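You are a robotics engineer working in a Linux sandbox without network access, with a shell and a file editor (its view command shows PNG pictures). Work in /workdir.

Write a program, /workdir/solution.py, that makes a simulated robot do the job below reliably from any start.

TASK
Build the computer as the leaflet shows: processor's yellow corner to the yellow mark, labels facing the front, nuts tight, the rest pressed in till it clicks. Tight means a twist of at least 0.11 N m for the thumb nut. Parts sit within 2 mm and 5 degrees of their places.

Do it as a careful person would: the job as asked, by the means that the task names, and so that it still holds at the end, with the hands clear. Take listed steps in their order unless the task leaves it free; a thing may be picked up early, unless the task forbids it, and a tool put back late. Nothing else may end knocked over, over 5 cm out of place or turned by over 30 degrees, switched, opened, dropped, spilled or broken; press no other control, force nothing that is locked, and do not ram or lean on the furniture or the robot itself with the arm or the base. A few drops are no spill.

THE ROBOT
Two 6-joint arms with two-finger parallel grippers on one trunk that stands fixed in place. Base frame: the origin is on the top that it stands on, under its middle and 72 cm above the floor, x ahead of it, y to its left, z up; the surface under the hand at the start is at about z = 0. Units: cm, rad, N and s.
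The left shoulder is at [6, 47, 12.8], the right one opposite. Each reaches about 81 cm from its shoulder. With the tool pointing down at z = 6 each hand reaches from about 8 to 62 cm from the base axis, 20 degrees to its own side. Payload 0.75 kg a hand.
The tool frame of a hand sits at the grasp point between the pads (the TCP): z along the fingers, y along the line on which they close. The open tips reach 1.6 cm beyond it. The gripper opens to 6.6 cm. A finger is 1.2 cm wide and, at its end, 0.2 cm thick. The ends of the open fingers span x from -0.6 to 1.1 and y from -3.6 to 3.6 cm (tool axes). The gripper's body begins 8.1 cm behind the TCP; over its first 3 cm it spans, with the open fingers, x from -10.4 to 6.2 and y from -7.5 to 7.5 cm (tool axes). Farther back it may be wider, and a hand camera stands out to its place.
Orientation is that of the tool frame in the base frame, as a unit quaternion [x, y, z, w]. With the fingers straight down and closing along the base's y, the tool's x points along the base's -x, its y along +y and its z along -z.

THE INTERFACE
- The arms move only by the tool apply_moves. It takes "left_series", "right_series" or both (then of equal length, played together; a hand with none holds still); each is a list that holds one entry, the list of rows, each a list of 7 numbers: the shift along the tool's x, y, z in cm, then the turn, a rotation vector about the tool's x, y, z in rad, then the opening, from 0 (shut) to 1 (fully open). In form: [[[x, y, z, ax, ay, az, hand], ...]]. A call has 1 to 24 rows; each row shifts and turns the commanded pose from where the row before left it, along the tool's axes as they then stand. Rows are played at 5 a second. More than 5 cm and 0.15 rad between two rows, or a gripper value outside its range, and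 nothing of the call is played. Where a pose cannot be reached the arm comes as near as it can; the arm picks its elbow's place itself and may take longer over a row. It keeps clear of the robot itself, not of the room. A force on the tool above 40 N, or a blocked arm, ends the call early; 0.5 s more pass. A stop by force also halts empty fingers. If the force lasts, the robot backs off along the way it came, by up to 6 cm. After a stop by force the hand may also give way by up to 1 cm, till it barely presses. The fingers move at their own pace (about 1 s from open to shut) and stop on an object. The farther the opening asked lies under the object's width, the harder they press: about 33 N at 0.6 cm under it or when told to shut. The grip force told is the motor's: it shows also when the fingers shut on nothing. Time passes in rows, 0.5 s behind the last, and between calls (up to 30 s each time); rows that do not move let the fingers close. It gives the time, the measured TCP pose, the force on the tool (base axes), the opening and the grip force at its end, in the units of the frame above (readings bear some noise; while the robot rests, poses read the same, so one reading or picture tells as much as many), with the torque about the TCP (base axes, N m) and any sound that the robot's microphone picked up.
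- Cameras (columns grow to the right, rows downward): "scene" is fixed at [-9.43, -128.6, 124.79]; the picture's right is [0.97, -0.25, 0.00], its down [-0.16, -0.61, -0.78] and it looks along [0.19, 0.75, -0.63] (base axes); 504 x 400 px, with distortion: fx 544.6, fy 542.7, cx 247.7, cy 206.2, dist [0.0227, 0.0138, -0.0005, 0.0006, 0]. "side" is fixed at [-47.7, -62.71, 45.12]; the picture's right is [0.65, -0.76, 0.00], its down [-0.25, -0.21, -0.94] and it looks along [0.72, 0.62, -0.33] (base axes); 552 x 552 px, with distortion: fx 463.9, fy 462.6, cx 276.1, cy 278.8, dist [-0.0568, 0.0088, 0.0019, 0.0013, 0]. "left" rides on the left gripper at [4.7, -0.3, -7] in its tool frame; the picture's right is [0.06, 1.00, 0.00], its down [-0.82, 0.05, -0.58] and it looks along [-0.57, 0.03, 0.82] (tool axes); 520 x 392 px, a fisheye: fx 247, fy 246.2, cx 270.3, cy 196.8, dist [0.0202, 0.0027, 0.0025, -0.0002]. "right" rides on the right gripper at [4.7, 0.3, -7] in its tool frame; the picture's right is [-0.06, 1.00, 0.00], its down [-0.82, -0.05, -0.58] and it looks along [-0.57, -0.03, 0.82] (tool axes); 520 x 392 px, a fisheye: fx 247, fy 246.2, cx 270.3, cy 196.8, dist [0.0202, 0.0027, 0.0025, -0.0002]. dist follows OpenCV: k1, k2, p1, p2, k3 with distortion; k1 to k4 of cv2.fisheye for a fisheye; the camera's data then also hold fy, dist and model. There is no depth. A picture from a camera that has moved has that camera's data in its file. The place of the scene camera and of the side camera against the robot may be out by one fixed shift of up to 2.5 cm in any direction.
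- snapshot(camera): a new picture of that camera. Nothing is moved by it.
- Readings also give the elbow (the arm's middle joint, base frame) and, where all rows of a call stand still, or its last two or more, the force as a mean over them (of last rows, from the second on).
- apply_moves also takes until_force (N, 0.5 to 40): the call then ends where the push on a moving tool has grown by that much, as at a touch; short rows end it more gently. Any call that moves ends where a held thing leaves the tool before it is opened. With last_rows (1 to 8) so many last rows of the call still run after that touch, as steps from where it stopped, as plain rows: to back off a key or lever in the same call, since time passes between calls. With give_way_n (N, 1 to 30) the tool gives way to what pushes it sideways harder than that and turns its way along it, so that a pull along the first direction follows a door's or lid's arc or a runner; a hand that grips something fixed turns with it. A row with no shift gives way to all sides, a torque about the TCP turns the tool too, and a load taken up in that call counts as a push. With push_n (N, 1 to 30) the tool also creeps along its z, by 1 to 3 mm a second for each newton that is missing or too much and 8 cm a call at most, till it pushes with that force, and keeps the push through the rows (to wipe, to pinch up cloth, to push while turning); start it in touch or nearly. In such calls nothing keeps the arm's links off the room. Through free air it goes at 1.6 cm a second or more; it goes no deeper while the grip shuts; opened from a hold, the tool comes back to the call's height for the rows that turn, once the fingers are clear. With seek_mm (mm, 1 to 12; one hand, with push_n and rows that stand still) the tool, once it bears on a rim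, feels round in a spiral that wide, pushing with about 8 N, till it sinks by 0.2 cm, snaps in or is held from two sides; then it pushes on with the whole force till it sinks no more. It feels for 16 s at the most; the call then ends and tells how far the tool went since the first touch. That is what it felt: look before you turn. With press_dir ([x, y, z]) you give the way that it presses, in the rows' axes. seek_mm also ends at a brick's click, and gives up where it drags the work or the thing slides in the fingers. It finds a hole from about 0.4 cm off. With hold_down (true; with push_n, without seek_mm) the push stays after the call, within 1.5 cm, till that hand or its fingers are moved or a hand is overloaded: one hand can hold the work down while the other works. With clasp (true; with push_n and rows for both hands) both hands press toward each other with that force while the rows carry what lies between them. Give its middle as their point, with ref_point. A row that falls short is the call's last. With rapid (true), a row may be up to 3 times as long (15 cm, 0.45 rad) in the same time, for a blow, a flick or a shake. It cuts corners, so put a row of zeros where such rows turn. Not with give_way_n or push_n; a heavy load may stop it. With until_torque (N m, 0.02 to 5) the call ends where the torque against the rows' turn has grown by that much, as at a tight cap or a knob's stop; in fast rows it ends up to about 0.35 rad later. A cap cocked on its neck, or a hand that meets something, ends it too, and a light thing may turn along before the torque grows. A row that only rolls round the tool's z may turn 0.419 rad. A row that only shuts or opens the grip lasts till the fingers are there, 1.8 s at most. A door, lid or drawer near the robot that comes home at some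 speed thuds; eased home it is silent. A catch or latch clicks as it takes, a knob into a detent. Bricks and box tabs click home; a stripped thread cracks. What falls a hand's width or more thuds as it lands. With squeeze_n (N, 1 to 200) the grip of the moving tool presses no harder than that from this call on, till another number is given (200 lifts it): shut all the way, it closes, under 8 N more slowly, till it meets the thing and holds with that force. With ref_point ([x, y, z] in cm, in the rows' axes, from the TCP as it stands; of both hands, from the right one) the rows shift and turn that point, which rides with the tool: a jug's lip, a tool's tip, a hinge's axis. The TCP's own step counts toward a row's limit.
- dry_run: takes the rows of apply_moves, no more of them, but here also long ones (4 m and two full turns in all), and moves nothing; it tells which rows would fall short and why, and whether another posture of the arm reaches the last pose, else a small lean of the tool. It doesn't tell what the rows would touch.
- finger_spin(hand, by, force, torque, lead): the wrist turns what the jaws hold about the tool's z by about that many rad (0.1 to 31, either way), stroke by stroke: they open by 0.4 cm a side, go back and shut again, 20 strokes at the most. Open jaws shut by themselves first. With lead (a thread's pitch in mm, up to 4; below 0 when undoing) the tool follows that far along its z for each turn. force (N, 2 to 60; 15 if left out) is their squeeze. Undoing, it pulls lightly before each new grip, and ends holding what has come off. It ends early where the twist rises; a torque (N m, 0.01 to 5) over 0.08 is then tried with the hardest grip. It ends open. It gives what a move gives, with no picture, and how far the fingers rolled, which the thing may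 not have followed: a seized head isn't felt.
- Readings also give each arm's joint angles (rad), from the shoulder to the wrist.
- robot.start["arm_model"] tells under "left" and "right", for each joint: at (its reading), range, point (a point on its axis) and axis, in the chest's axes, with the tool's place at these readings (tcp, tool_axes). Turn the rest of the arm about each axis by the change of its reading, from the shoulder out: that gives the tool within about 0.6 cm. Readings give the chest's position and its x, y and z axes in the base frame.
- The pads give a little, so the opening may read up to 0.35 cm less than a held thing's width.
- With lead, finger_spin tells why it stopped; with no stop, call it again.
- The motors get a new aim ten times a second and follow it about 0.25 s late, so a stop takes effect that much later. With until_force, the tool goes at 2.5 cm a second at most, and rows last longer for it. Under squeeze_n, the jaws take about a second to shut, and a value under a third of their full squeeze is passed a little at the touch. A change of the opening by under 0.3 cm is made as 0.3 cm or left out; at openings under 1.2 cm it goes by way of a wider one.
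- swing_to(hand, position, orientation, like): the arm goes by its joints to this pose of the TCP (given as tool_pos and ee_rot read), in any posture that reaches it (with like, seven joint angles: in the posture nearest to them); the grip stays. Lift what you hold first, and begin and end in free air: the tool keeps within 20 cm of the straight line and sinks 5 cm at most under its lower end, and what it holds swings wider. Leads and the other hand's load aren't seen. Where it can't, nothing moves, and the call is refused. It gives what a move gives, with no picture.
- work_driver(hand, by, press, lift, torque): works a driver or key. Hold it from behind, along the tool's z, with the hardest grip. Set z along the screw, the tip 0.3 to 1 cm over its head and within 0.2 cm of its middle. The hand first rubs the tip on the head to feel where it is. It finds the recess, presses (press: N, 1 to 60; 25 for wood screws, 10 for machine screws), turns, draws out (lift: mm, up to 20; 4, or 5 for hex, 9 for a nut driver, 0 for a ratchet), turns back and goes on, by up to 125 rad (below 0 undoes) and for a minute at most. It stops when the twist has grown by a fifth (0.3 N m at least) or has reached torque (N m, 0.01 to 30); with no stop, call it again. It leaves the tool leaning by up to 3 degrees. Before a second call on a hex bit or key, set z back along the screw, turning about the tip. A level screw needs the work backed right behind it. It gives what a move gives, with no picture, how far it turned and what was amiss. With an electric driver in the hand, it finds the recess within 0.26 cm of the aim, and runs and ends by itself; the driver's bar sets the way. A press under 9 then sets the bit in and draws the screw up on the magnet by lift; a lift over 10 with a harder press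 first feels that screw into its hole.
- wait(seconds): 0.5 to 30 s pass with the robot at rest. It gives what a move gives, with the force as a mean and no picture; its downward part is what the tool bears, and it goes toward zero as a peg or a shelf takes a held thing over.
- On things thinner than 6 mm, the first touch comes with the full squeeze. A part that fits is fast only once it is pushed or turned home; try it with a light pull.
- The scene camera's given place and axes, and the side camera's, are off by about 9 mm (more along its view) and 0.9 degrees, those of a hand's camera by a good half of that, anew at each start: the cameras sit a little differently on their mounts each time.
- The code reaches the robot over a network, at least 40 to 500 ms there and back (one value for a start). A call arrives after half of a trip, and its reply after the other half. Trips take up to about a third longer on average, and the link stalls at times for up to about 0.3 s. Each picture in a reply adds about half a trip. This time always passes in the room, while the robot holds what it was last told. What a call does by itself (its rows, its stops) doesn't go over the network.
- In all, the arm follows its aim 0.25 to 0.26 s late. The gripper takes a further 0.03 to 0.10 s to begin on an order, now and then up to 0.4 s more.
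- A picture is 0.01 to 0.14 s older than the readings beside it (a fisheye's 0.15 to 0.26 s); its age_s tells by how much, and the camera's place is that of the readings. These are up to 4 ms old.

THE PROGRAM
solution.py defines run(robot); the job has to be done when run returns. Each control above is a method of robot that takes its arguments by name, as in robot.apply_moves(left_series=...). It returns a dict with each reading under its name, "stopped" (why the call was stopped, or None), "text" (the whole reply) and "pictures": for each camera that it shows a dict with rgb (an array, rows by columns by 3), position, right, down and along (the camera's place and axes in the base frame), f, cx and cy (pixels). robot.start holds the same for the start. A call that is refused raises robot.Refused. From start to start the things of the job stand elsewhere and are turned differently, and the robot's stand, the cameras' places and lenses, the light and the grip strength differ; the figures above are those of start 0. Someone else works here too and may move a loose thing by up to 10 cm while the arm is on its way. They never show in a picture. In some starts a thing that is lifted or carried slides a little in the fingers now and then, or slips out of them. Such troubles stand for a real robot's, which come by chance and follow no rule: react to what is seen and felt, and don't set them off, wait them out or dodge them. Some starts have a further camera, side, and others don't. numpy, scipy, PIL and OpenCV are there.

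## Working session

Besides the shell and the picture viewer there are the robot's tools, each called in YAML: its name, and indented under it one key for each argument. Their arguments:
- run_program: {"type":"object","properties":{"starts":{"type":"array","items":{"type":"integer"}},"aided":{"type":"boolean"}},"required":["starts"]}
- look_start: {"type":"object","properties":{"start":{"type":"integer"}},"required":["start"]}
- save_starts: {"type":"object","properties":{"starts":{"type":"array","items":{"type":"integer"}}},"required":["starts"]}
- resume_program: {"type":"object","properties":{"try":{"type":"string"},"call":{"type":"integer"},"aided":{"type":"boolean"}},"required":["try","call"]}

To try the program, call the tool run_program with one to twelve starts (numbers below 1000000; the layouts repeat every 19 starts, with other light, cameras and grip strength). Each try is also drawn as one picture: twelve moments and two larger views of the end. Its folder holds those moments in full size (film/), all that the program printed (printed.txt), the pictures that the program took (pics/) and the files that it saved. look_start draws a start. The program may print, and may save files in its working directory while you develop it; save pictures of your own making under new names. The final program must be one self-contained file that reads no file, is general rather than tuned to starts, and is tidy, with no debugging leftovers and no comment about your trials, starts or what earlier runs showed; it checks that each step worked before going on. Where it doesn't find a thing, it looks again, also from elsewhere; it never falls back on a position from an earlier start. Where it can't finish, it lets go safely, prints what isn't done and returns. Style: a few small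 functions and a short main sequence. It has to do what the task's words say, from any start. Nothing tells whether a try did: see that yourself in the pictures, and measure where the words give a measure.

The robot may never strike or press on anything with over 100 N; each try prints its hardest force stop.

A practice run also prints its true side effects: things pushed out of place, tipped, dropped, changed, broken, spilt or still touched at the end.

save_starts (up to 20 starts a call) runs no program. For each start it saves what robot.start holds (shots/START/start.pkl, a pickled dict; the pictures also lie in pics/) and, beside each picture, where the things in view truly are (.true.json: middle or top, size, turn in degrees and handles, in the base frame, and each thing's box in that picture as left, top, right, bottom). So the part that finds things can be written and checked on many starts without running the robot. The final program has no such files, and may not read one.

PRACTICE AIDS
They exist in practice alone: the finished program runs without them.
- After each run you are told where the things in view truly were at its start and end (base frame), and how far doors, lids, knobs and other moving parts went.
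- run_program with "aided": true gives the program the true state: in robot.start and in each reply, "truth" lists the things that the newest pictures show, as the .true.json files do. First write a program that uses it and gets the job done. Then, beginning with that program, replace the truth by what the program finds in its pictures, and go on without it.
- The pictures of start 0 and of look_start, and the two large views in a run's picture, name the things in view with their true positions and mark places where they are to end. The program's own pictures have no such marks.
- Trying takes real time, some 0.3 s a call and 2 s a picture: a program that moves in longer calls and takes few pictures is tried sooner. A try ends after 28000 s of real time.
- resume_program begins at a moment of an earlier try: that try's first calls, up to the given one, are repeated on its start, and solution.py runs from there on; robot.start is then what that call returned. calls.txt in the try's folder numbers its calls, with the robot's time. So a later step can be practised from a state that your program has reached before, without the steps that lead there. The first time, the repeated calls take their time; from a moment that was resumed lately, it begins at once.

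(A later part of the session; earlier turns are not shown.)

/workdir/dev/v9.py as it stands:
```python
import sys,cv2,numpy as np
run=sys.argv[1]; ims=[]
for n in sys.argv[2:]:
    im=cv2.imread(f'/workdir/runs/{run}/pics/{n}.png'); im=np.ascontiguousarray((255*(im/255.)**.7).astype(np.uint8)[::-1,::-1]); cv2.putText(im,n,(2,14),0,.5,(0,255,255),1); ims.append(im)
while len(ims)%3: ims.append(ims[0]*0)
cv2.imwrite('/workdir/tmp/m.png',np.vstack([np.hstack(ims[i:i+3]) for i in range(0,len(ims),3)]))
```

View /workdir/tmp/m.png

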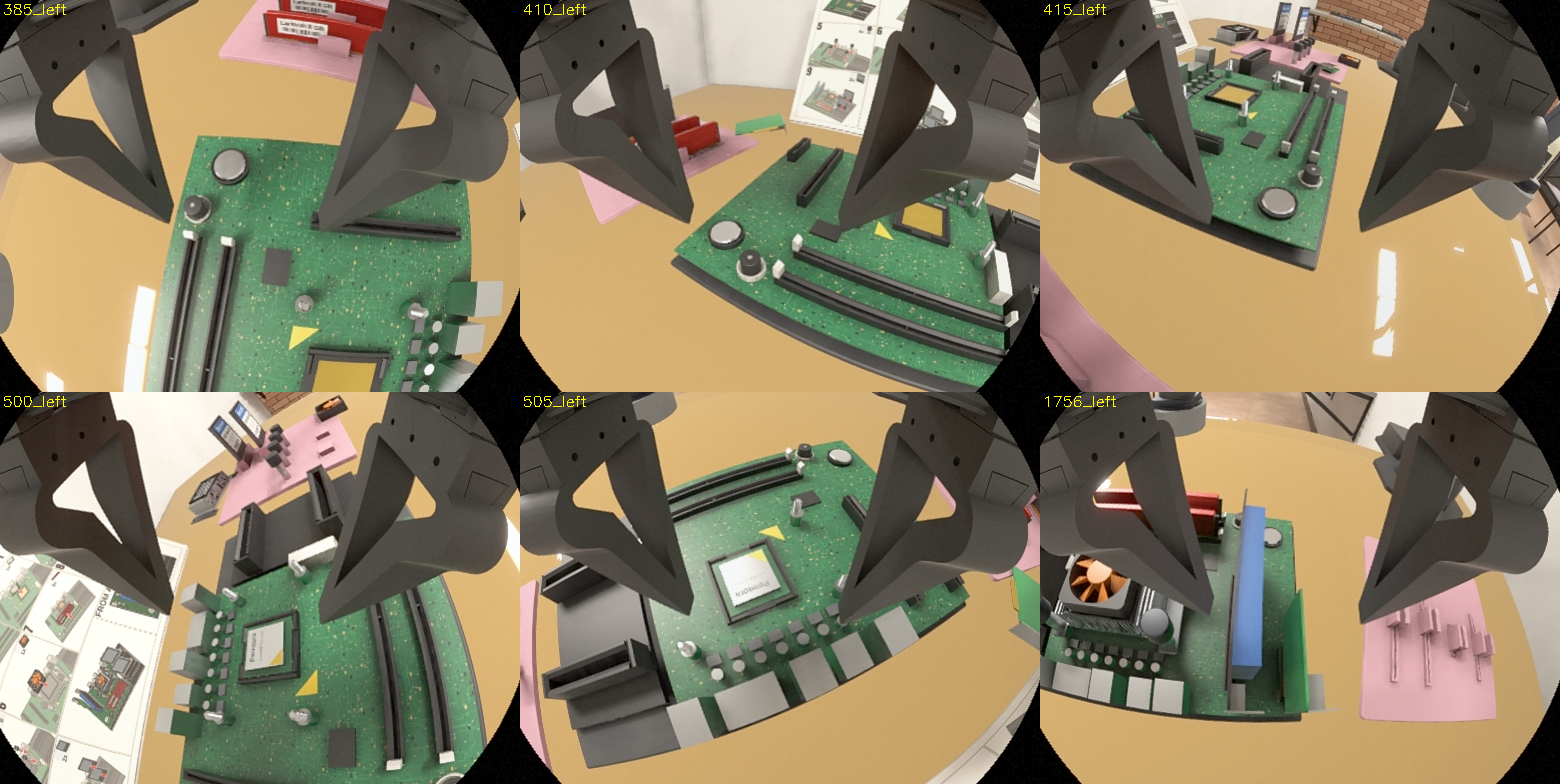

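```bash
cd /workdir; cat src/work.py
```

```text
from plan import *

import builtins; mark = lambda cell, tag: builtins.MARK(cell, tag)  # dbg


# ---------------------------------------------------------------- taking, passing and carrying parts

PAD = TIP - 0.4 * Z


def reach(arm, goal, step=2.5, exact=0.05):
    """Moves the tool straight to a pose, allowing for the error seen in the last pictures; it may come into touch a little short of it."""
    goal, bias, heights = goal @ inv(arm.trim), arm.bias, []
    slack = np.clip(30 * arm.scatter(arm.joints)[2] - 0.12, 0, 0.2)
    for attempt in range(7):
        played = arm.line(goal, step)
        (far, angle), within = apart(arm.tool, goal), exact + 0.008 * attempt
        heights.append((arm.tool - goal)[2, 3] - slack)
        aside = np.hypot(*(arm.tool - goal)[:2, 3])
        if played and far < 2 * within + slack / 2 and angle < 15 * within and aside < within:
            return
        held_up = attempt and min(heights) > 0.08 and sum(heights) > 0.5 and heights[-1] > heights[-2] - 0.1
        held_off = attempt > 1 and aside > 0.25 and np.hypot(*arm.jacobian(arm.joints)[:2] @ (arm.bias - bias)) > 1
        if not played or held_up or held_off:
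            note('    blocked', held_off, np.array(heights), (arm.tool - goal)[:3, 3], arm.reply['stopped'])  # dbg
            arm.bias = bias * played
            arm.relax()
            if played and heights[-1] < 0.38 and aside < 0.6:
                return
            raise Trouble(f"the {arm.side} hand was held up")


def press_in(arm, home, most, aside=(0, 0)):
    """Presses down toward a tool pose, harder and harder, until there is a click or the fingers slip past it or aside.

    It begins by so much aside, and so draws what it touches to the middle.
    """
    force = 0
    while force <= most and not arm.clicked and (height := (arm.tool - home)[2, 3]) > -0.25:
        if force > 8 and np.hypot(*(arm.tool - home)[:2, 3]) > 0.35 + np.hypot(*aside) / 2:
            break
        played = arm.line(shift(*np.multiply(aside, force < 8), height - 0.15) @ home, push=-force * Z)
        note(f"  {force}N {(arm.tool - home)[:3, 3]}", 'CLICK' * arm.clicked, arm.reply['stopped'] or '', end='')  # dbg
        force += 4 * (height - (arm.tool - home)[2, 3] < 0.1) if played else 99
    note('')  # dbg
    arm.relax(4 * arm.clicked)


def hold(arm, part, at, loose):
    part.put(at, loose, 0.04, loose, 0.015, loose / 3, 0.015, holder=arm, pivot=PAD)
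    arm.load, part.proofs = part, []


def close_on(arm, part, number, grasp):
    """Shuts the fingers on a part, which centres it between them; tells whether they hold it."""
    width, at = part.kind.grasps[1][number], held_at(part) if part.holder else part.at
    arm.grip(0)
    if not width - 0.5 < arm.width < width + 0.25:
        note('    width', arm.width)  # dbg
        arm.grip(arm.width + 1.2)
        return False
    hold(arm, part, from_twist(to_twist(inv(arm.tool @ arm.trim) @ at @ grasp) * (1, 0, 1, 0, 1, 0)) @ inv(grasp), 0.15)
    part.grasp = number
    return True


def withdraw(arm):
    """Backs the open fingers off along their length, or upward where that is not possible."""
    tool = arm.tool @ arm.trim
    for goal in (tool @ shift(z=-3.5), shift(z=3.5) @ tool, tool @ shift(z=-2)):
        if np.all(np.isfinite(arm.straight(goal))):
            return reach(arm, goal, 1.2, 1)


def let_go(arm, gap):
    """Opens the fingers by a gap a side and backs off; the part is taken to stay where it is."""
    part, at = arm.load, held_at(arm.load)
    arm.grip(arm.width + 0.15 + 2 * gap)
    arm.load = None
    part.put(at, 0.2, 0.05)
    withdraw(arm)


def ease_out(arm, part):
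    """Draws a part up out of its slot, rocking it a little toward the middle of the holder; leaning the other way, it would wedge."""
    slot = carry(held_at(part), Z)
    leans = np.outer(np.radians((3.5, 2, 0.5, 2)), np.r_[0, 0, 0, unit(np.cross(Z, part.mat.at[:3, 3] - slot))])
    poses = [shift(*slot + 0.16 * row * Z) @ from_twist(leans[row % 4]) @ shift(*-slot) @ arm.tool for row in range(14)]
    arm.follow(arm.ik(np.repeat(poses, 2, 0)))


def straddle(cell, arm, part, aim):
    """Lowers the open fingers around a part; where their tips come close to what it lies on, they feel their way down onto that."""
    def headroom(tool):
        points = hand_points(tool, arm.width)
        return (points[:, 2] - cell.ground([part]).height(points)).min()

    grounded = headroom(aim) < 0.1 and carry(aim, TIP)[2] < 0.9
    reach(arm, aim @ shift(z=-1.2), 1.2, 0.12)
    reach(arm, shift(z=0.25 if grounded else -0.05) @ aim, 1.5, 0.07)
    note('    straddle', round(headroom(aim), 2), (arm.tool @ arm.trim - aim)[:3, 3], end='')  # dbg
    if grounded:
        arm.clicked = False
        press_in(arm, shift(z=-0.2) @ aim @ inv(arm.trim), 4)
        part.put(shift(z=headroom(arm.tool @ arm.trim)) @ part.at, 0.3, 0.05)
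    elif part.kind.lands and (arm.tool @ arm.trim - aim)[2, 3] > 0.04:
        reach(arm, shift(z=-0.1) @ aim, 1.5, 0.07)


def pick(cell, arm, part, shots, number, options):
    """Takes a lying part by the numbered grasp and lifts it."""
    grasp, opening = part.kind.grasps[0][number], part.kind.grasps[1][number] + 2 * options.gap[number]
    aim, middle = options.at[number] @ grasp, carry(part.at, part.shape.middle)
    part.tried.append(number)
    cell.clear_away(cell.other(arm))
    arm.grip(opening)
    cell.go(arm, arm.ik(aim @ shift(z=-3)))
    cell.widen(arm)
    part.put(options.at[number], 0.3, 0.05)
    if refine(cell, shots + cell.shoot(arm), part)[1] < 0.45 or np.linalg.norm(carry(part.at, part.shape.middle) - middle) > 0.6:
        raise Trouble(f"the {part.name} is not where it was")
    part.put(min(part.at @ part.kind.alike, key=lambda at: apart(at @ grasp, aim)[1]), 0.3, 0.05)
    racked = part.mat and part.shape.high[2] > 1 and part.at[2, 2] > 0.8 and part in riders(cell, part.mat, part.mat.at)
    arm.grip(opening)
    straddle(cell, arm, part, part.at @ grasp)
    if not close_on(arm, part, number, grasp):
        withdraw(arm)
        raise Trouble(f"the {part.name} was missed")
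    taken = arm.tool @ arm.trim
    if racked:
        ease_out(arm, part)
    from_foot = 1.5 * max(14.5 - np.hypot(*(middle - arm.shoulder)[:2]), 0)
    arm.line(shift(z=4) @ taken @ shift(z=-from_foot) @ inv(arm.trim), 1.0, 0 * Z)
    if (arm.tool @ arm.trim - taken)[2, 3] < 2.6 or (racked and in_place(cell, cell.shoot(arm), part.mat, 15)[0] < 0.4):
        note('    lifted', (arm.tool @ arm.trim - taken)[:3, 3])  # dbg
        arm.line(taken @ inv(arm.trim), 0.5, 0 * Z)
        let_go(arm, options.gap[number])
        raise Trouble(f"the {part.name} is stuck")
    part.tried.pop()
    measure_held(cell, part, [arm], keep=True)


def search_hand(cell, shots, part):
    """Tries where a part may have slid to between the pads."""
    evidence, tool = [Evidence(shot, staged(shot, known(cell, [part]))) for shot in shots], part.holder.tool @ part.holder.trim
    slides = [tool @ shift(*PAD + RANDOM.normal(size=3) * (0.5, 0, 0.5)) @ turn(1, RANDOM.normal() * 12) @ shift(*-PAD) @ part.at for _ in range(300)]
    off = to_twist(shift(*-PAD) @ inv(tool) @ match(evidence, part.shape, np.array(slides), 0.2, 0.04)[0] @ inv(part.at) @ shift(*PAD))
    return shift(*PAD) @ from_twist(off * (1, 0, 1, 0, 1, 0)) @ shift(*-PAD) @ part.at


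def measure_held(cell, part, arms, keep=False):
    """Measures how a part sits in the hand, also by the pictures kept of it unless it has slid since; gives the new ones."""
    arm, shots = part.holder, cell.shoot(*arms)
    if arm.width < part.kind.grasps[1][part.grasp] - 0.5:
        raise Trouble(f"the {part.name} has slipped out")

    def test(reaches):
        return hits([outline for outline in measure(cell, part.proofs + shots, part, reaches) if outline.shot in shots], part)

    found, at = test((7, 4, 3, 2)), part.at
    for search in (False, True):
        if found.mean() < 0.6:
            steady = dict(vars(part))
            hold(arm, part, search_hand(cell, shots, part) if search else at, 0.4)
            slid = test((12, 7, 4, 3, 2))
            slid.sum() >= 1.25 * found.sum() + 12 and note('    slid?', search, found.sum(), len(found), slid.sum(), len(slid), to_twist(inv(at) @ part.at))  # dbg
            if slid.sum() < 1.25 * found.sum() + 12:
                vars(part).update(steady)
                slid = test((3, 2))
            found = slid
    part.proofs += shots * keep
    (keep or found.mean() < .6) and note('    held', found.sum(), len(found), carry(inv(part.at), TIP), to_twist(inv(part.at) @ inv(part.kind.grasps[0][part.grasp]))[3:] * 57)  # dbg
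    if found.mean() < 0.25 and len(found) > 60:
        raise Trouble(f"the {part.name} is not seen in the hand")
    return shots


def watch(cell, part, shunned=()):
    """Takes the free hand to where its camera tells most of a held part."""
    arm, watcher, foot = part.holder, cell.other(part.holder), held_at(part)[None, :3, 3]
    choices = np.concatenate([cell.viewpoints(watcher, foot, near, near + 8, cell.figure(arm) + list(shunned), 30, 15) for near in (13, 21, 29)])
    cell.go(watcher, telling(cell, watcher, part, choices, insight(cell, arm, None, part)))
    cell.widen(watcher)


def inspect(cell, part):
    """Measures a held part afresh, over the bare table."""
    arm = part.holder
    cell.clear_away(cell.other(arm))
    cell.go(arm, arm.ik(shift(z=4) @ resting(cell, part) @ inv(part.at)))
    watch(cell, part)
    hold(arm, part, part.at, 0.3)
    measure_held(cell, part, cell.arms, keep=True)
    cell.clear_away(cell.other(arm))


def hand_over(cell, part, number):
    """Passes the held part to the other hand, which takes it by the numbered grasp."""
    giver, taker = part.holder, cell.other(part.holder)
    grasp, width = (column[number] for column in part.kind.grasps[:2])
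    at = meeting(cell, part, giver, inv(part.at), grasp)
    if at is None:
        raise Trouble(f"no place to pass the {part.name} on")
    cell.clear_away(taker)
    cell.go(giver, giver.ik(at @ inv(part.at)))
    taker.grip(width + 2.4)
    cell.go(taker, taker.ik(held_at(part) @ grasp @ shift(z=-5)))
    for back, gap, exact in ((2.2, 1.2, 0.15), (0, 0.7, 0.1)):
        measure_held(cell, part, cell.arms)
        taker.grip(width + 2 * gap)
        reach(taker, held_at(part) @ grasp @ shift(z=-back), 1.2, exact)
    if not close_on(taker, part, number, grasp):
        withdraw(taker)
        raise Trouble(f"the {part.name} was missed in passing it on")
    giver.load = None
    giver.grip(giver.width + 1.4)
    withdraw(giver)
    measure_held(cell, part, cell.arms, keep=True)


def set_down(cell, part, at, gap):
    """Stands the held part on the table."""
    arm, tool = part.holder, at @ inv(part.at)
    cell.go(arm, arm.ik(shift(z=2.5) @ tool))
    reach(arm, shift(z=0.7) @ tool, 1.2, 0.2)
    arm.line(tool, 0.4, -2 * Z)
    let_go(arm, gap)
    part.grasp = part.grasp if at[2, 2] > 0.96 else None


def drag(cell, part, arm, tool, move):
    """Slides a part along the table, under the shut fingertips."""
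    cell.clear_away(cell.other(arm))
    arm.grip(0)
    cell.go(arm, arm.ik(shift(z=3) @ tool))
    reach(arm, shift(z=0.5) @ tool, 1.0, 0.2)
    arm.clicked = False
    press_in(arm, tool, 4)
    arm.line(shift(*move - 0.05 * Z) @ arm.tool, 0.7, 4 * unit(move) - 8 * Z)
    note('    dragged', (arm.tool - shift(*move) @ tool)[:3, 3], arm.reply[arm.side + '_contact_force'])  # dbg
    arm.relax()
    withdraw(arm)
    part.put(shift(*0.7 * move) @ part.at, 1, 0.2)


def make_room(cell, part):
    """Drags a part free that lies too tightly to be taken well, once the others of its step have had their turn; tells whether it did."""
    if part.holder or (part.at[2, 2] > 0.8 and not part.kind.stands) or pick_cost(cell, part, part.at) < (20 if part.kind.stands else 7):
        return False
    if part.attempts == 1:
        raise Trouble(f"the {part.name} lies too tightly")
    if way := drag_way(cell, part):
        drag(cell, part, *way)
    return bool(way)


# ---------------------------------------------------------------- fitting parts

def check_hold(part, planned):
    """Makes sure that a part sits in the hand about as by the planned grasp."""
    slide, angle = apart(planned @ shift(*TIP), inv(part.at) @ shift(*TIP))
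    if slide > 0.8 or angle > 11:
        raise Trouble(f"the {part.name} has slid in the fingers")


def line_up(cell, part, seat, planned):
    """Brings a held part right over its seat (in the board's frame), watched by both cameras."""
    arm, over = part.holder, lambda height: shift(z=part.kind.entry + height) @ cell.board.at @ seat @ inv(part.at)
    cell.go(arm, arm.ik(over(1.6)))
    watch(cell, part, cell.figure(arm, arm.ik(over(-part.kind.entry))))
    for attempt in range(6):
        shots = measure_held(cell, part, cell.arms)
        if not attempt and find_again(cell, shots, cell.board):
            raise Trouble("the board has been moved")
        check_hold(part, planned)
        off = to_twist(inv(over(0.35) @ part.at) @ held_at(part))
        if attempt and np.hypot(*off[:2]) < 0.05 + 0.01 * attempt and np.linalg.norm(off[3:]) < 0.015 + 0.002 * attempt:
            break
        reach(arm, over(0.35), 1.0)
    note('  lined', attempt, off[:3], np.degrees(off[3:]).round(1))  # dbg


def enter(arm, part, home):
    """Lowers a held part into the mouth of its socket, anew while it comes down aside."""
    for attempt in range(4):
        if attempt:
            reach(arm, shift(z=part.kind.entry + 0.35) @ home @ arm.trim, 1.0)
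        arm.line(shift(z=max(part.kind.entry - 0.4, 0)) @ home, 0.5, 0 * Z)
        note('    entered', (arm.tool - home)[:3, 3], end='')  # dbg
        if arm.clicked or np.hypot(*(arm.tool - home)[:2, 3]) < part.kind.funnel + 0.02 * attempt:
            break


def insert(cell, part, seat):
    """Pushes a lined-up part in as far as the hold allows, feeling to both sides for a narrow slot; takes it back if it stands on the rim."""
    arm, entry = part.holder, part.kind.entry
    arm.clicked = False
    for aside in (0, -0.03, 0.05, -0.08) if part.shape is MEMORY else (0,):
        home = cell.board.at @ shift(aside) @ seat @ inv(arm.trim @ part.at)
        enter(arm, part, home)
        press_in(arm, home, part.kind.push)
        if arm.clicked or entry < 0.5:
            return
    if part.kind.push > 12:
        measure_held(cell, part, cell.arms)
    off = to_twist(inv(cell.board.at @ seat) @ held_at(part))
    part.kind.push > 12 and note('    after', off * (1, 1, 1, 57, 57, 57))  # dbg
    if off[2] > entry - 0.17 or (part.shape is MEMORY and (part.attempts < 5 or abs(off[0]) > 0.13)):
        reach(arm, shift(z=1.5) @ arm.tool @ arm.trim, 1.0, 1)
        raise Trouble(f"the {part.name} did not go in")


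def deliver(cell, part, shots):
    """Takes a part to its seat and fastens it, or takes it one leg nearer; tells whether it is fast."""
    if make_room(cell, part):
        return False
    plan, final = next_leg(cell, part)
    note(part.name, ''.join(arm.side[0] for arm, _ in plan.chain), round(plan.cost, 1), 'tilt', round(np.degrees(np.arccos(min(plan.steepness, 1)))), '' if final else 'relay')  # dbg
    planned = part.grasps[0][plan.chain[-1][1]]
    if not part.holder:
        pick(cell, plan.chain[0][0], part, shots, plan.chain[0][1], plan.pick)
    for _, number in plan.chain[1:]:
        hand_over(cell, part, number)
    check_hold(part, planned)
    if not final:
        set_down(cell, part, plan.goal, plan.gap)
        return False
    seat = inv(cell.board.at) @ plan.goal
    line_up(cell, part, seat, planned)
    mark(cell, 'over')  # dbg
    arm, part.presses = part.holder, 0
    insert(cell, part, seat)
    let_go(arm, plan.gap)
    mark(cell, 'let')  # dbg
    return (arm.clicked and part.kind.presser is not None) or (part.kind.stands and fasten(cell, part))


def hover(cell, part, tools, width, rise):
    """Takes the better placed hand, open, to just above the best of some tool poses (part's frame); gives the arm and that pose."""
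    poses = (seating(cell, part) @ part.kind.alike)[:, None] @ tools
    poses = shift(z=np.clip(offset(cell, part)[1], 0, part.kind.entry)) @ poses[poses[..., 2, 2] < -0.85]
    costs = [access(cell, arm, cell.board.at @ poses, np.full(len(poses), width), cell.ground([part]), rise)[0] + 10 * poses[:, 2, 2] for arm in cell.arms]
    side, number = np.unravel_index(np.argmin(costs), np.shape(costs))
    if not np.isfinite(costs[side][number]):
        raise Trouble(f"no way to get at the {part.name}")
    arm = cell.arms[side]
    cell.clear_away(cell.other(arm))
    cell.go(arm, arm.ik(shift(z=rise) @ cell.board.at @ poses[number]))
    cell.widen(arm)
    shots = cell.shoot(arm)
    measure(cell, shots, None, (8, 5, 3, 2))
    if find_again(cell, shots, cell.board):
        raise Trouble("the board has been moved")
    return arm, cell.board.at @ poses[number]


def press_home(cell, part):
    """Presses a part that lies in its socket with two fingertips; tells whether it clicked, and cannot have done so leaning."""
    spot, axis, spread = part.kind.presser
    arm, aim = hover(cell, part, pose(np.roll(np.eye(3), axis - 1, 0), spot + 0.4 * Z) @ SWIVELS @ shift(*-TIP), spread, 2.8)
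    aside = (carry(part.at, spot) - carry(cell.board.at @ seating(cell, part), spot))[:2]
    arm.grip(spread)
    reach(arm, shift(*aside) @ aim, 1.0, 0.1)
    arm.clicked = False
    arm.line(shift(z=-0.4) @ arm.tool, 0.5, 0 * Z)
    press_in(arm, shift(z=part.seat[2, 3] + spot[2] - carry(aim, TIP)[2]) @ aim @ inv(arm.trim), 32, aside)
    withdraw(arm)
    part.presses += 1 + arm.clicked
    return arm.clicked and part.kind.stands


STROKE, FREE_TURN = 2.85, 33                    # rad: the wrist's roll to either side, and how far a nut turns well short of its seat
NUT_GRIP, NUT_OFFSET, NUT_CLEAR = 3.15, 0.28, 3.1   # cm: the tips' height on a nut, its distance from the roll axis in a firm grip, the opening


def take_nut(arm, aim, squeeze):
    """Winds the open hand back, high enough to clear the heat sink, and grips the head of a nut anew."""
    arm.grip(NUT_CLEAR)
    if (arm.tool - aim)[2, 3] < -0.24:
        arm.line(shift(z=0.3) @ arm.tool)
    arm.roll(-STROKE)
    for attempt in range(2):
        off = (arm.tool - aim)[:3, 3]
        if attempt or np.hypot(*off[:2]) > 0.16 or abs(off[2]) > 0.35:
            reach(arm, aim, 1.0, 0.09)
        arm.grip(0, squeeze_n=squeeze)
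        if 1.55 < arm.width < 2.0 and abs((arm.tool - aim)[2, 3]) < 0.5:
            return
        arm.grip(NUT_CLEAR)
    raise Trouble("the thumb nut was missed")


def run_down(arm, part, head):
    """Turns a nut by one stroke: quickly, or near its seat slowly and in a firm grip. Tells whether it met the seat."""
    near = part.turned > FREE_TURN
    take_nut(arm, head @ shift(x=-0.15 if near else -0.1), 200 if near else 22)
    arm.line(shift(z=-0.06) @ arm.tool, push=-2 * Z)
    if near:
        free = all(arm.roll(angle, 0.135, 2, until_torque=0.06) and arm.twist() < 0.12 for angle in (0, STROKE))
    else:
        free = arm.roll(STROKE, until_torque=0.06)
    part.turned += arm.read[5] + STROKE
    note(f"    {part.turned:.1f}{'' if free else '*'} {arm.width:.2f} {arm.tool[2, 3] - head[2, 3]:.2f}", end='')  # dbg
    if arm.width < 1.5:
        raise Trouble("the thumb nut slipped from the fingers")
    arm.relax()
    return not free


def twist_tight(arm):
    """Turns a seated nut on slowly, till the fingers slip on it; gives the twist (N m) that it took, less the wrist's friction."""
    twists = []
    for _ in range(9):
        arm.roll(arm.aim[5] + 0.08, 0.03, 2)
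        twists.append(arm.twist() - 0.035)
    note('    twists', np.array(twists), arm.width)  # dbg
    return np.sort(twists)[-3:].mean()


def tighten(cell, part):
    """Takes a nut that stands on its stud from straight above and turns it, stroke by stroke; tells whether it is tight."""
    arm, aim = hover(cell, part, shift(z=NUT_GRIP) @ np.array([turn(1, 0), turn(1, 3)]) @ DOWN @ shift(z=-TIP[2]), 1.77, 1.9)
    aim, travel, arm.trim = aim @ inv(arm.trim), aim[2, 3] - part.seat[2, 3] - NUT_GRIP - TIP[2], np.eye(4)
    aim = aim @ turn(2, np.degrees(arm.offset.value[5] - STROKE - arm.ik(aim)[5]))
    arm.grip(NUT_CLEAR)
    arm.roll(-STROKE)
    reach(arm, shift(z=1.4) @ aim, 1.0, 0.14)
    note('    lean', np.degrees(np.arccos(-aim[2, 2])).round(1), 'j3', arm.ik(aim)[2].round(2))  # dbg
    seated, firm = False, 0
    try:
        for _ in range(20):
            head = shift(z=-min(0.0105 * part.turned, travel)) @ aim
            if not seated:
                seated = run_down(arm, part, head)
                continue
            take_nut(arm, head @ shift(x=-NUT_OFFSET), 200)
            twist = twist_tight(arm)
            if arm.width < 1.5:
                raise Trouble("the thumb nut slipped from the fingers")
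            seated, firm = twist > 0.06, firm + (twist > 0.125)
            if firm == 2:
                break
        part.turned *= seated
        return seated and firm > 0
    finally:
        arm.grip(NUT_CLEAR, squeeze_n=200)
        withdraw(arm)


def fasten(cell, part):
    """Presses or screws home a part that lies loose at its seat; tells whether that was done."""
    return tighten(cell, part) if part.shape is NUT else part.kind.presser and press_home(cell, part)


def seating(cell, part):
    """The seat of a part in the board's frame, turned as the part lies."""
    return min(part.seat @ part.kind.alike, key=lambda seat: apart(cell.board.at @ seat, part.at)[1])


def offset(cell, part):
    """How a lying part is off its seat: sideways and upward (cm) and in angle (degrees)."""
    off = inv(cell.board.at @ seating(cell, part)) @ part.at
    return np.hypot(*off[:2, 3]), off[2, 3], np.degrees(np.arccos(min(off[2, 2], 1))) if part.kind.alike is ROUND else apart(off, np.eye(4))[1]


def snug(cell, part):
    return np.all(np.less(offset(cell, part), part.kind.play or ((0.2, 0.15, 5) if part.kind.stands else (0.3, 0.2, 4))))


def advance(cell, part):
    """Takes the next step with a part, by where it is; tells whether it is built in."""
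    if part.holder:
        inspect(cell, part)
        return deliver(cell, part, None)
    if part.turned:
        return tighten(cell, part)
    shots = pinpoint(cell, part)
    if part.shape is BEEPER and not part.presses:
        tell_ends(cell, part, shots)
    aside, up, angle = offset(cell, part)
    if aside < 3: note('  seen', np.array([aside, up, angle]))  # dbg
    if part.kind.play:
        return snug(cell, part) or deliver(cell, part, shots)
    if part.presses > 1 and part.kind.presser and snug(cell, part):
        return True
    jammed = part.presses > 1 and up > 0.2 and part.shape is not COIN
    fits = aside < (0.7 if part.shape is COIN else 0.35) and up < part.kind.entry + 0.2 and angle < (10 if part.kind.stands else 4)
    return fasten(cell, part) if fits and not jammed else deliver(cell, part, shots)


def recover(cell):
    """Notes what has been lost from the hands, and backs them off from what they are close to."""
    for arm in cell.arms:
        part = arm.load
        if part and (arm.lost or arm.width < part.kind.grasps[1][part.grasp] - 0.5):
            part.put(shift(*held_at(part)[:2, 3]), 1)
            arm.load = None
        arm.lost = False
        if cell.room(arm, arm.joints[None], cell.ground()) < 1:
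            with contextlib.suppress(Trouble):
                reach(arm, shift(z=2) @ arm.tool @ arm.trim, 1.0, 1) if arm.load else withdraw(arm)


def merge(cell, part):
    """Counts a part as a piece of the board. The heat sink has some play on its studs, and the fan's seat goes with it."""
    at = seating(cell, part)
    if part.shape is SINK:
        at = at @ level(inv(cell.board.at @ at) @ part.at)
        next(fan for fan in cell.parts if fan.shape is FAN).seat = at @ shift(z=SINK_TOP)
    cell.built[part], part.base = at, None
    cell.reshape_board()


def build(cell, step):
    """Builds in the parts of one step. One that cannot be taken waits for the others."""
    while step:
        part = step[0]
        part.attempts += 1
        builtins.CUR[0] = cell.parts.index(part)  # dbg
        if part.attempts > 14:
            raise Trouble(f"the {part.name} could not be built in")
        try:
            if part.holder and part.attempts % 4 == 0 and part.kind.stands:
                set_down(cell, part, resting(cell, part), 0.5)
            if advance(cell, part):
                merge(cell, step.pop(0))
                mark(cell, 'in')  # dbg
        except (Trouble, ValueError) as trouble:
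            print(f"{part.name}: trying again, as {trouble}")
            isinstance(trouble, ValueError) and __import__('traceback').print_exc(limit=-4, file=__import__('sys').stdout)  # dbg
            note(f"!! {trouble}", [(arm.reply['stopped'] or '')[:70] for arm in cell.arms]); mark(cell, 'trouble')  # dbg
            recover(cell)
            if not part.holder and part not in riders(cell, cell.board, cell.board.at):
                step.append(step.pop(0))


def knocked(cell, part):
    """Looks at a tall part in its slot, trying each lean; tells whether it is clearly off its seat."""
    shots, axis = close_shots(cell, part), np.argmax((part.shape.high - part.shape.low)[:2])
    measure(cell, shots, None, (8, 5, 3, 2))
    views = seeing([Evidence(shot, staged(shot, known(cell, [part]))) for shot in shots], carry(part.at, part.shape.middle))
    poses = np.array([cell.board.at @ part.seat @ turn(axis, lean) for lean in sorted(range(-48, 49, 4), key=abs)])
    part.put(poses[support(views, part.shape, poses)[0].argmax()], 0.3, 0.05)
    share = refine(cell, shots, part)[0]
    note('  review', part.name, round(share, 2), np.array(offset(cell, part)))  # dbg
    return share < 0.25 or (share > 0.6 and not snug(cell, part))


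def review(cell):
    """Checks the tall parts, as later moves may have knocked them; one that is twice seen off its seat is built in anew."""
    for part in [part for part in cell.built if not part.kind.stands]:
        part.put(cell.board.at @ cell.built.pop(part), 0.3, 0.05)
        cell.reshape_board()
        try:
            loose = all(knocked(cell, part) for _ in range(2))
        except (Trouble, ValueError):
            loose = False
        if loose:
            part.attempts = 1
            build(cell, [part])
        else:
            merge(cell, part)


def retire(cell):
    """Empties both hands and takes them out of the way."""
    for arm in cell.arms:
        with contextlib.suppress(Trouble):
            if arm.load:
                set_down(cell, arm.load, resting(cell, arm.load), 0.5)
            cell.clear_away(arm)
            cell.widen(arm)


# ---------------------------------------------------------------- the job

def run(robot):
    cell = Cell(robot)
    try:
        survey(cell)
        for step in cell.steps:
            build(cell, step)
            review(cell)
        print("All parts are built in.")
    except (Trouble, robot.Refused) as trouble:
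        print(f"Stopping, as {trouble}. Not built in: {', '.join(part.name for part in cell.parts if part not in cell.built)}.")
    retire(cell)
```

```bash
cd /workdir; sed -n 300,420p runs/075_start210/calls.txt | awk '{printf "%s:%s:%s  ", $1,$2,substr($4,1,5)}' | fold -w 220; echo; grep -n "def pinpoint" -A32 src/finder.py; grep -n "def close_shots" -A22 src/*.py | cut -d- -f3- | cut -c1-200
```

```text
300:537.1:snaps  301:542.8:apply  302:547.5:apply  303:553.4:apply  304:554.4:wait  305:554.5:snaps  306:554.6:snaps  307:556.4:apply  308:557.4:apply  309:558.4:wait  310:558.5:snaps  311:558.6:snaps  312:560.0:apply  3
13:561.0:apply  314:562.1:wait  315:562.1:snaps  316:562.2:snaps  317:563.9:apply  318:564.8:apply  319:566.2:apply  320:567.6:apply  321:573.0:apply  322:576.4:apply  323:577.5:apply  324:578.6:wait  325:578.7:snaps  32
6:580.8:apply  327:582.2:apply  328:583.1:apply  329:584.1:apply  330:585.1:apply  331:586.0:apply  332:587.0:apply  333:588.0:apply  334:588.9:apply  335:589.9:apply  336:590.9:apply  337:591.8:apply  338:592.9:apply  3
39:593.9:apply  340:595.2:apply  341:596.6:apply  342:601.8:apply  343:602.9:wait  344:603.0:snaps  345:606.3:apply  346:607.3:wait  347:607.4:snaps  348:611.4:apply  349:612.5:wait  350:612.6:snaps  351:613.9:apply  352
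:615.3:apply  353:616.3:apply  354:617.2:apply  355:618.2:apply  356:619.1:apply  357:620.1:apply  358:621.1:apply  359:622.0:apply  360:623.0:apply  361:624.0:apply  362:624.9:apply  363:625.9:apply  364:627.3:apply  36
5:628.5:apply  366:630.8:apply  367:631.8:wait  368:631.9:snaps  369:637.6:apply  370:638.8:apply  371:639.8:wait  372:639.9:snaps  373:642.8:apply  374:648.6:apply  375:649.5:apply  376:650.6:wait  377:650.7:snaps  378:
656.4:apply  379:661.8:apply  380:664.5:apply  381:665.6:wait  382:665.7:snaps  383:668.6:apply  384:673.2:apply  385:674.4:apply  386:675.4:wait  387:675.5:snaps  388:676.9:apply  389:677.9:apply  390:678.9:apply  391:6
79.8:apply  392:680.8:apply  393:681.7:apply  394:682.9:apply  395:684.7:apply  396:685.7:wait  397:685.8:snaps  398:691.4:apply  399:693.0:apply  400:694.2:apply  401:695.3:apply  402:696.5:apply  403:697.8:apply  404:7
02.5:apply  405:707.7:apply  406:708.8:wait  407:708.9:snaps  408:712.1:apply  409:713.2:wait  410:713.3:snaps  411:714.8:apply  412:717.0:apply  413:718.2:apply  414:719.2:wait  415:719.3:snaps  416:720.8:apply  417:722
.0:apply  418:722.9:apply  419:723.9:apply  420:724.9:apply  
242:def pinpoint(cell, part):
243-    """Measures where a part lies, searching for it if it is not where it was; gives the shots."""
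244-    for _ in range(3):
245-        if part.base is not None:
246-            shots, at = close_shots(cell, part), part.at
247-            if part.grasp is not None and refine(cell, shots, part)[0] > 0.55:
248-                return shots
249-            evidence = [Evidence(shot, staged(shot, known(cell, [part]))) for shot in shots]
250-            middle = carry(at, part.shape.middle)
251-            tries = [find_near(cell, evidence, part, at), find_anywhere(cell, evidence, part, [middle])]
252-            if part.kind.alike is ROUND:
253-                merit, standing = find_near(cell, evidence, part, shift(*middle - part.shape.middle))
254-                tries.append((1.25 * merit, standing))
255-            merit, best = max(tries, key=lambda found: found[0])
256-            part.put(best if merit > 0 else at, 0.3, 0.05)
257-            note('    merits', [round(t[0]) for t in tries])  # dbg
258-            if merit > 0 and refine(cell, shots, part)[1] > 0.45:
259-                return shots
260-        search_again(cell, part)
261-    raise Trouble(f"the {part.name} could not be made out")
src/finder.py:118:def close_shots(cell, part):
    """Two pictures of a lying part from different sides, taken by the nearer arm."""
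    middle, near = carry(part.at, part.shape.middle), 12 + 0.5 * (part.shape.high - part.shape.low).max()
    arm = min(cell.arms, key=lambda arm: np.linalg.norm(arm.root - middle))
    cell.free_hand(arm)
    choices = cell.viewpoints(arm, middle[None], near, near + 8, [], 50, 35)
    first = cell.look_from(arm, telling(cell, arm, part, choices, 0))
    return [first, cell.look_from(arm, telling(cell, arm, part, choices, 3 * insight(cell, arm, None, part)))]


def settle(cell, part):
    """Readies a lying part for measuring; a round one that nearly stands is taken to stand, on the table or mat if it nearly does."""
    at, middle, height, lean = part.at, carry(part.at, part.shape.middle), 0.2, 0.08
    if part.kind.alike is ROUND and (abs(at[2, 2]) if part.shape is COIN else at[2, 2]) > 0.96:
        at, lean, floor = shift(*middle - part.shape.middle), 0.015, cell.ground([part]).height(middle)
        if floor < 0.7 and abs(at[2, 3] - floor) < 0.45:
            at, height = shift(*at[:2, 3], floor), 0.03
    part.put(at, 0.3, 0.3, height, lean, lean, 0.08, pivot=middle)


def riders(cell, carrier, at):
    """The loose parts that lie on the board or a holder, when that is at a pose."""
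    return [part for part in cell.parts if part.base is not None and not part.holder
```

```bash
cd /workdir; python dev/v9.py 075_start210 339_left 345_left 355_left 366_left 389_left 392_left
```

```text
(no output)
```

View /workdir/tmp/m.png

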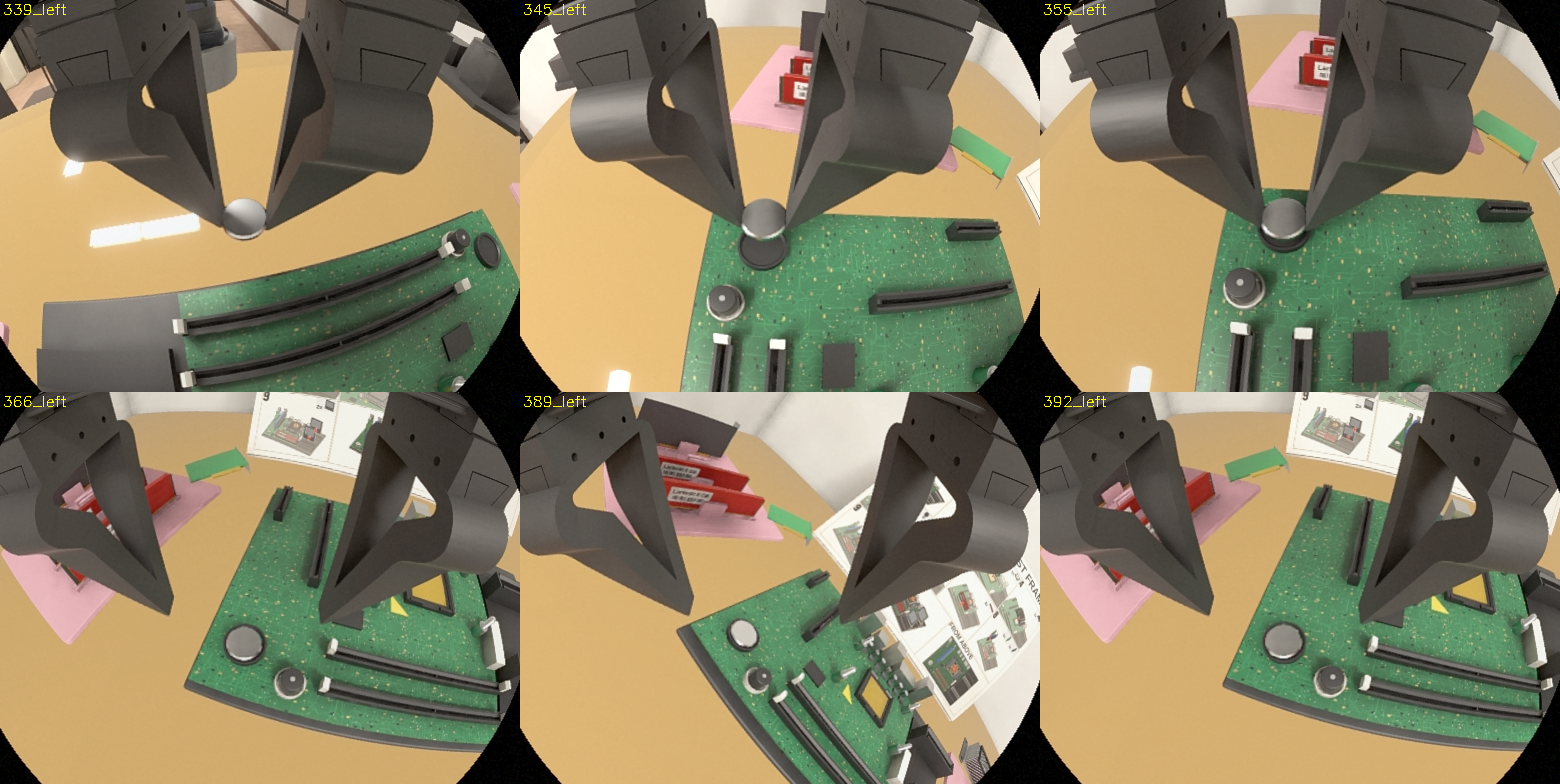

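```bash
cd /workdir; grep -n -i "coin" src/*.py | cut -c1-220; echo; grep -l "coin" runs/*/log.txt | wc -l; for f in runs/0[5-7]*/log.txt; do awk -v f=$f '/^coin cell|coin cell [lr]+ /{p=1} /^processor|processor [lr]+ /{p=0} p{n+=gsub(/CLICK/,"CLICK"); m+=gsub(/32N/,"32N"); k++} END{if(k) print f,k,n,m}' $f; done | awk '$3==0 || $4>0'
```

```text
src/finder.py:131:    if part.kind.alike is ROUND and (abs(at[2, 2]) if part.shape is COIN else at[2, 2]) > 0.96:
src/model.py:26:COIN = Shape(disc("metal", 0, 0, 2.0, 0, 0.3), disc("grey", 0, 0, 2.0, 0.2, 0.31))
src/parts.py:44:    Kind("coin cell", COIN, ROUND, 0.3, ((0, 0, 0.31), 0, 0.8), ((0, 0, 0.15), 0, 2.0, 0.2, 0, -2, -0.93), push=-1, funnel=0.08),
src/parts.py:88:    return [[Part("beeper", (-8.0, 9.73, PCB)), Part("coin cell", (-6.59, 12.74, PCB + 0.1), tray, shift(-7.6, 1.7, 1.3))],
src/work.py:486:    jammed = part.presses > 1 and up > 0.2 and part.shape is not COIN
src/work.py:487:    fits = aside < (0.7 if part.shape is COIN else 0.35) and up < part.kind.entry + 0.2 and angle < (10 if part.kind.stands else 4)

56
runs/051_start27/log.txt 26 0 0
runs/054_start52/log.txt 59 0 2
runs/059_start63/log.txt 14 0 0
```

```bash
cd /workdir; python dev/v9.py 075_start210 203_right 213_right 227_right 234_left 253_left 258_left 287_left 291_left 296_left 316_left 319_left 325_left
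```

```text
(no output)
```

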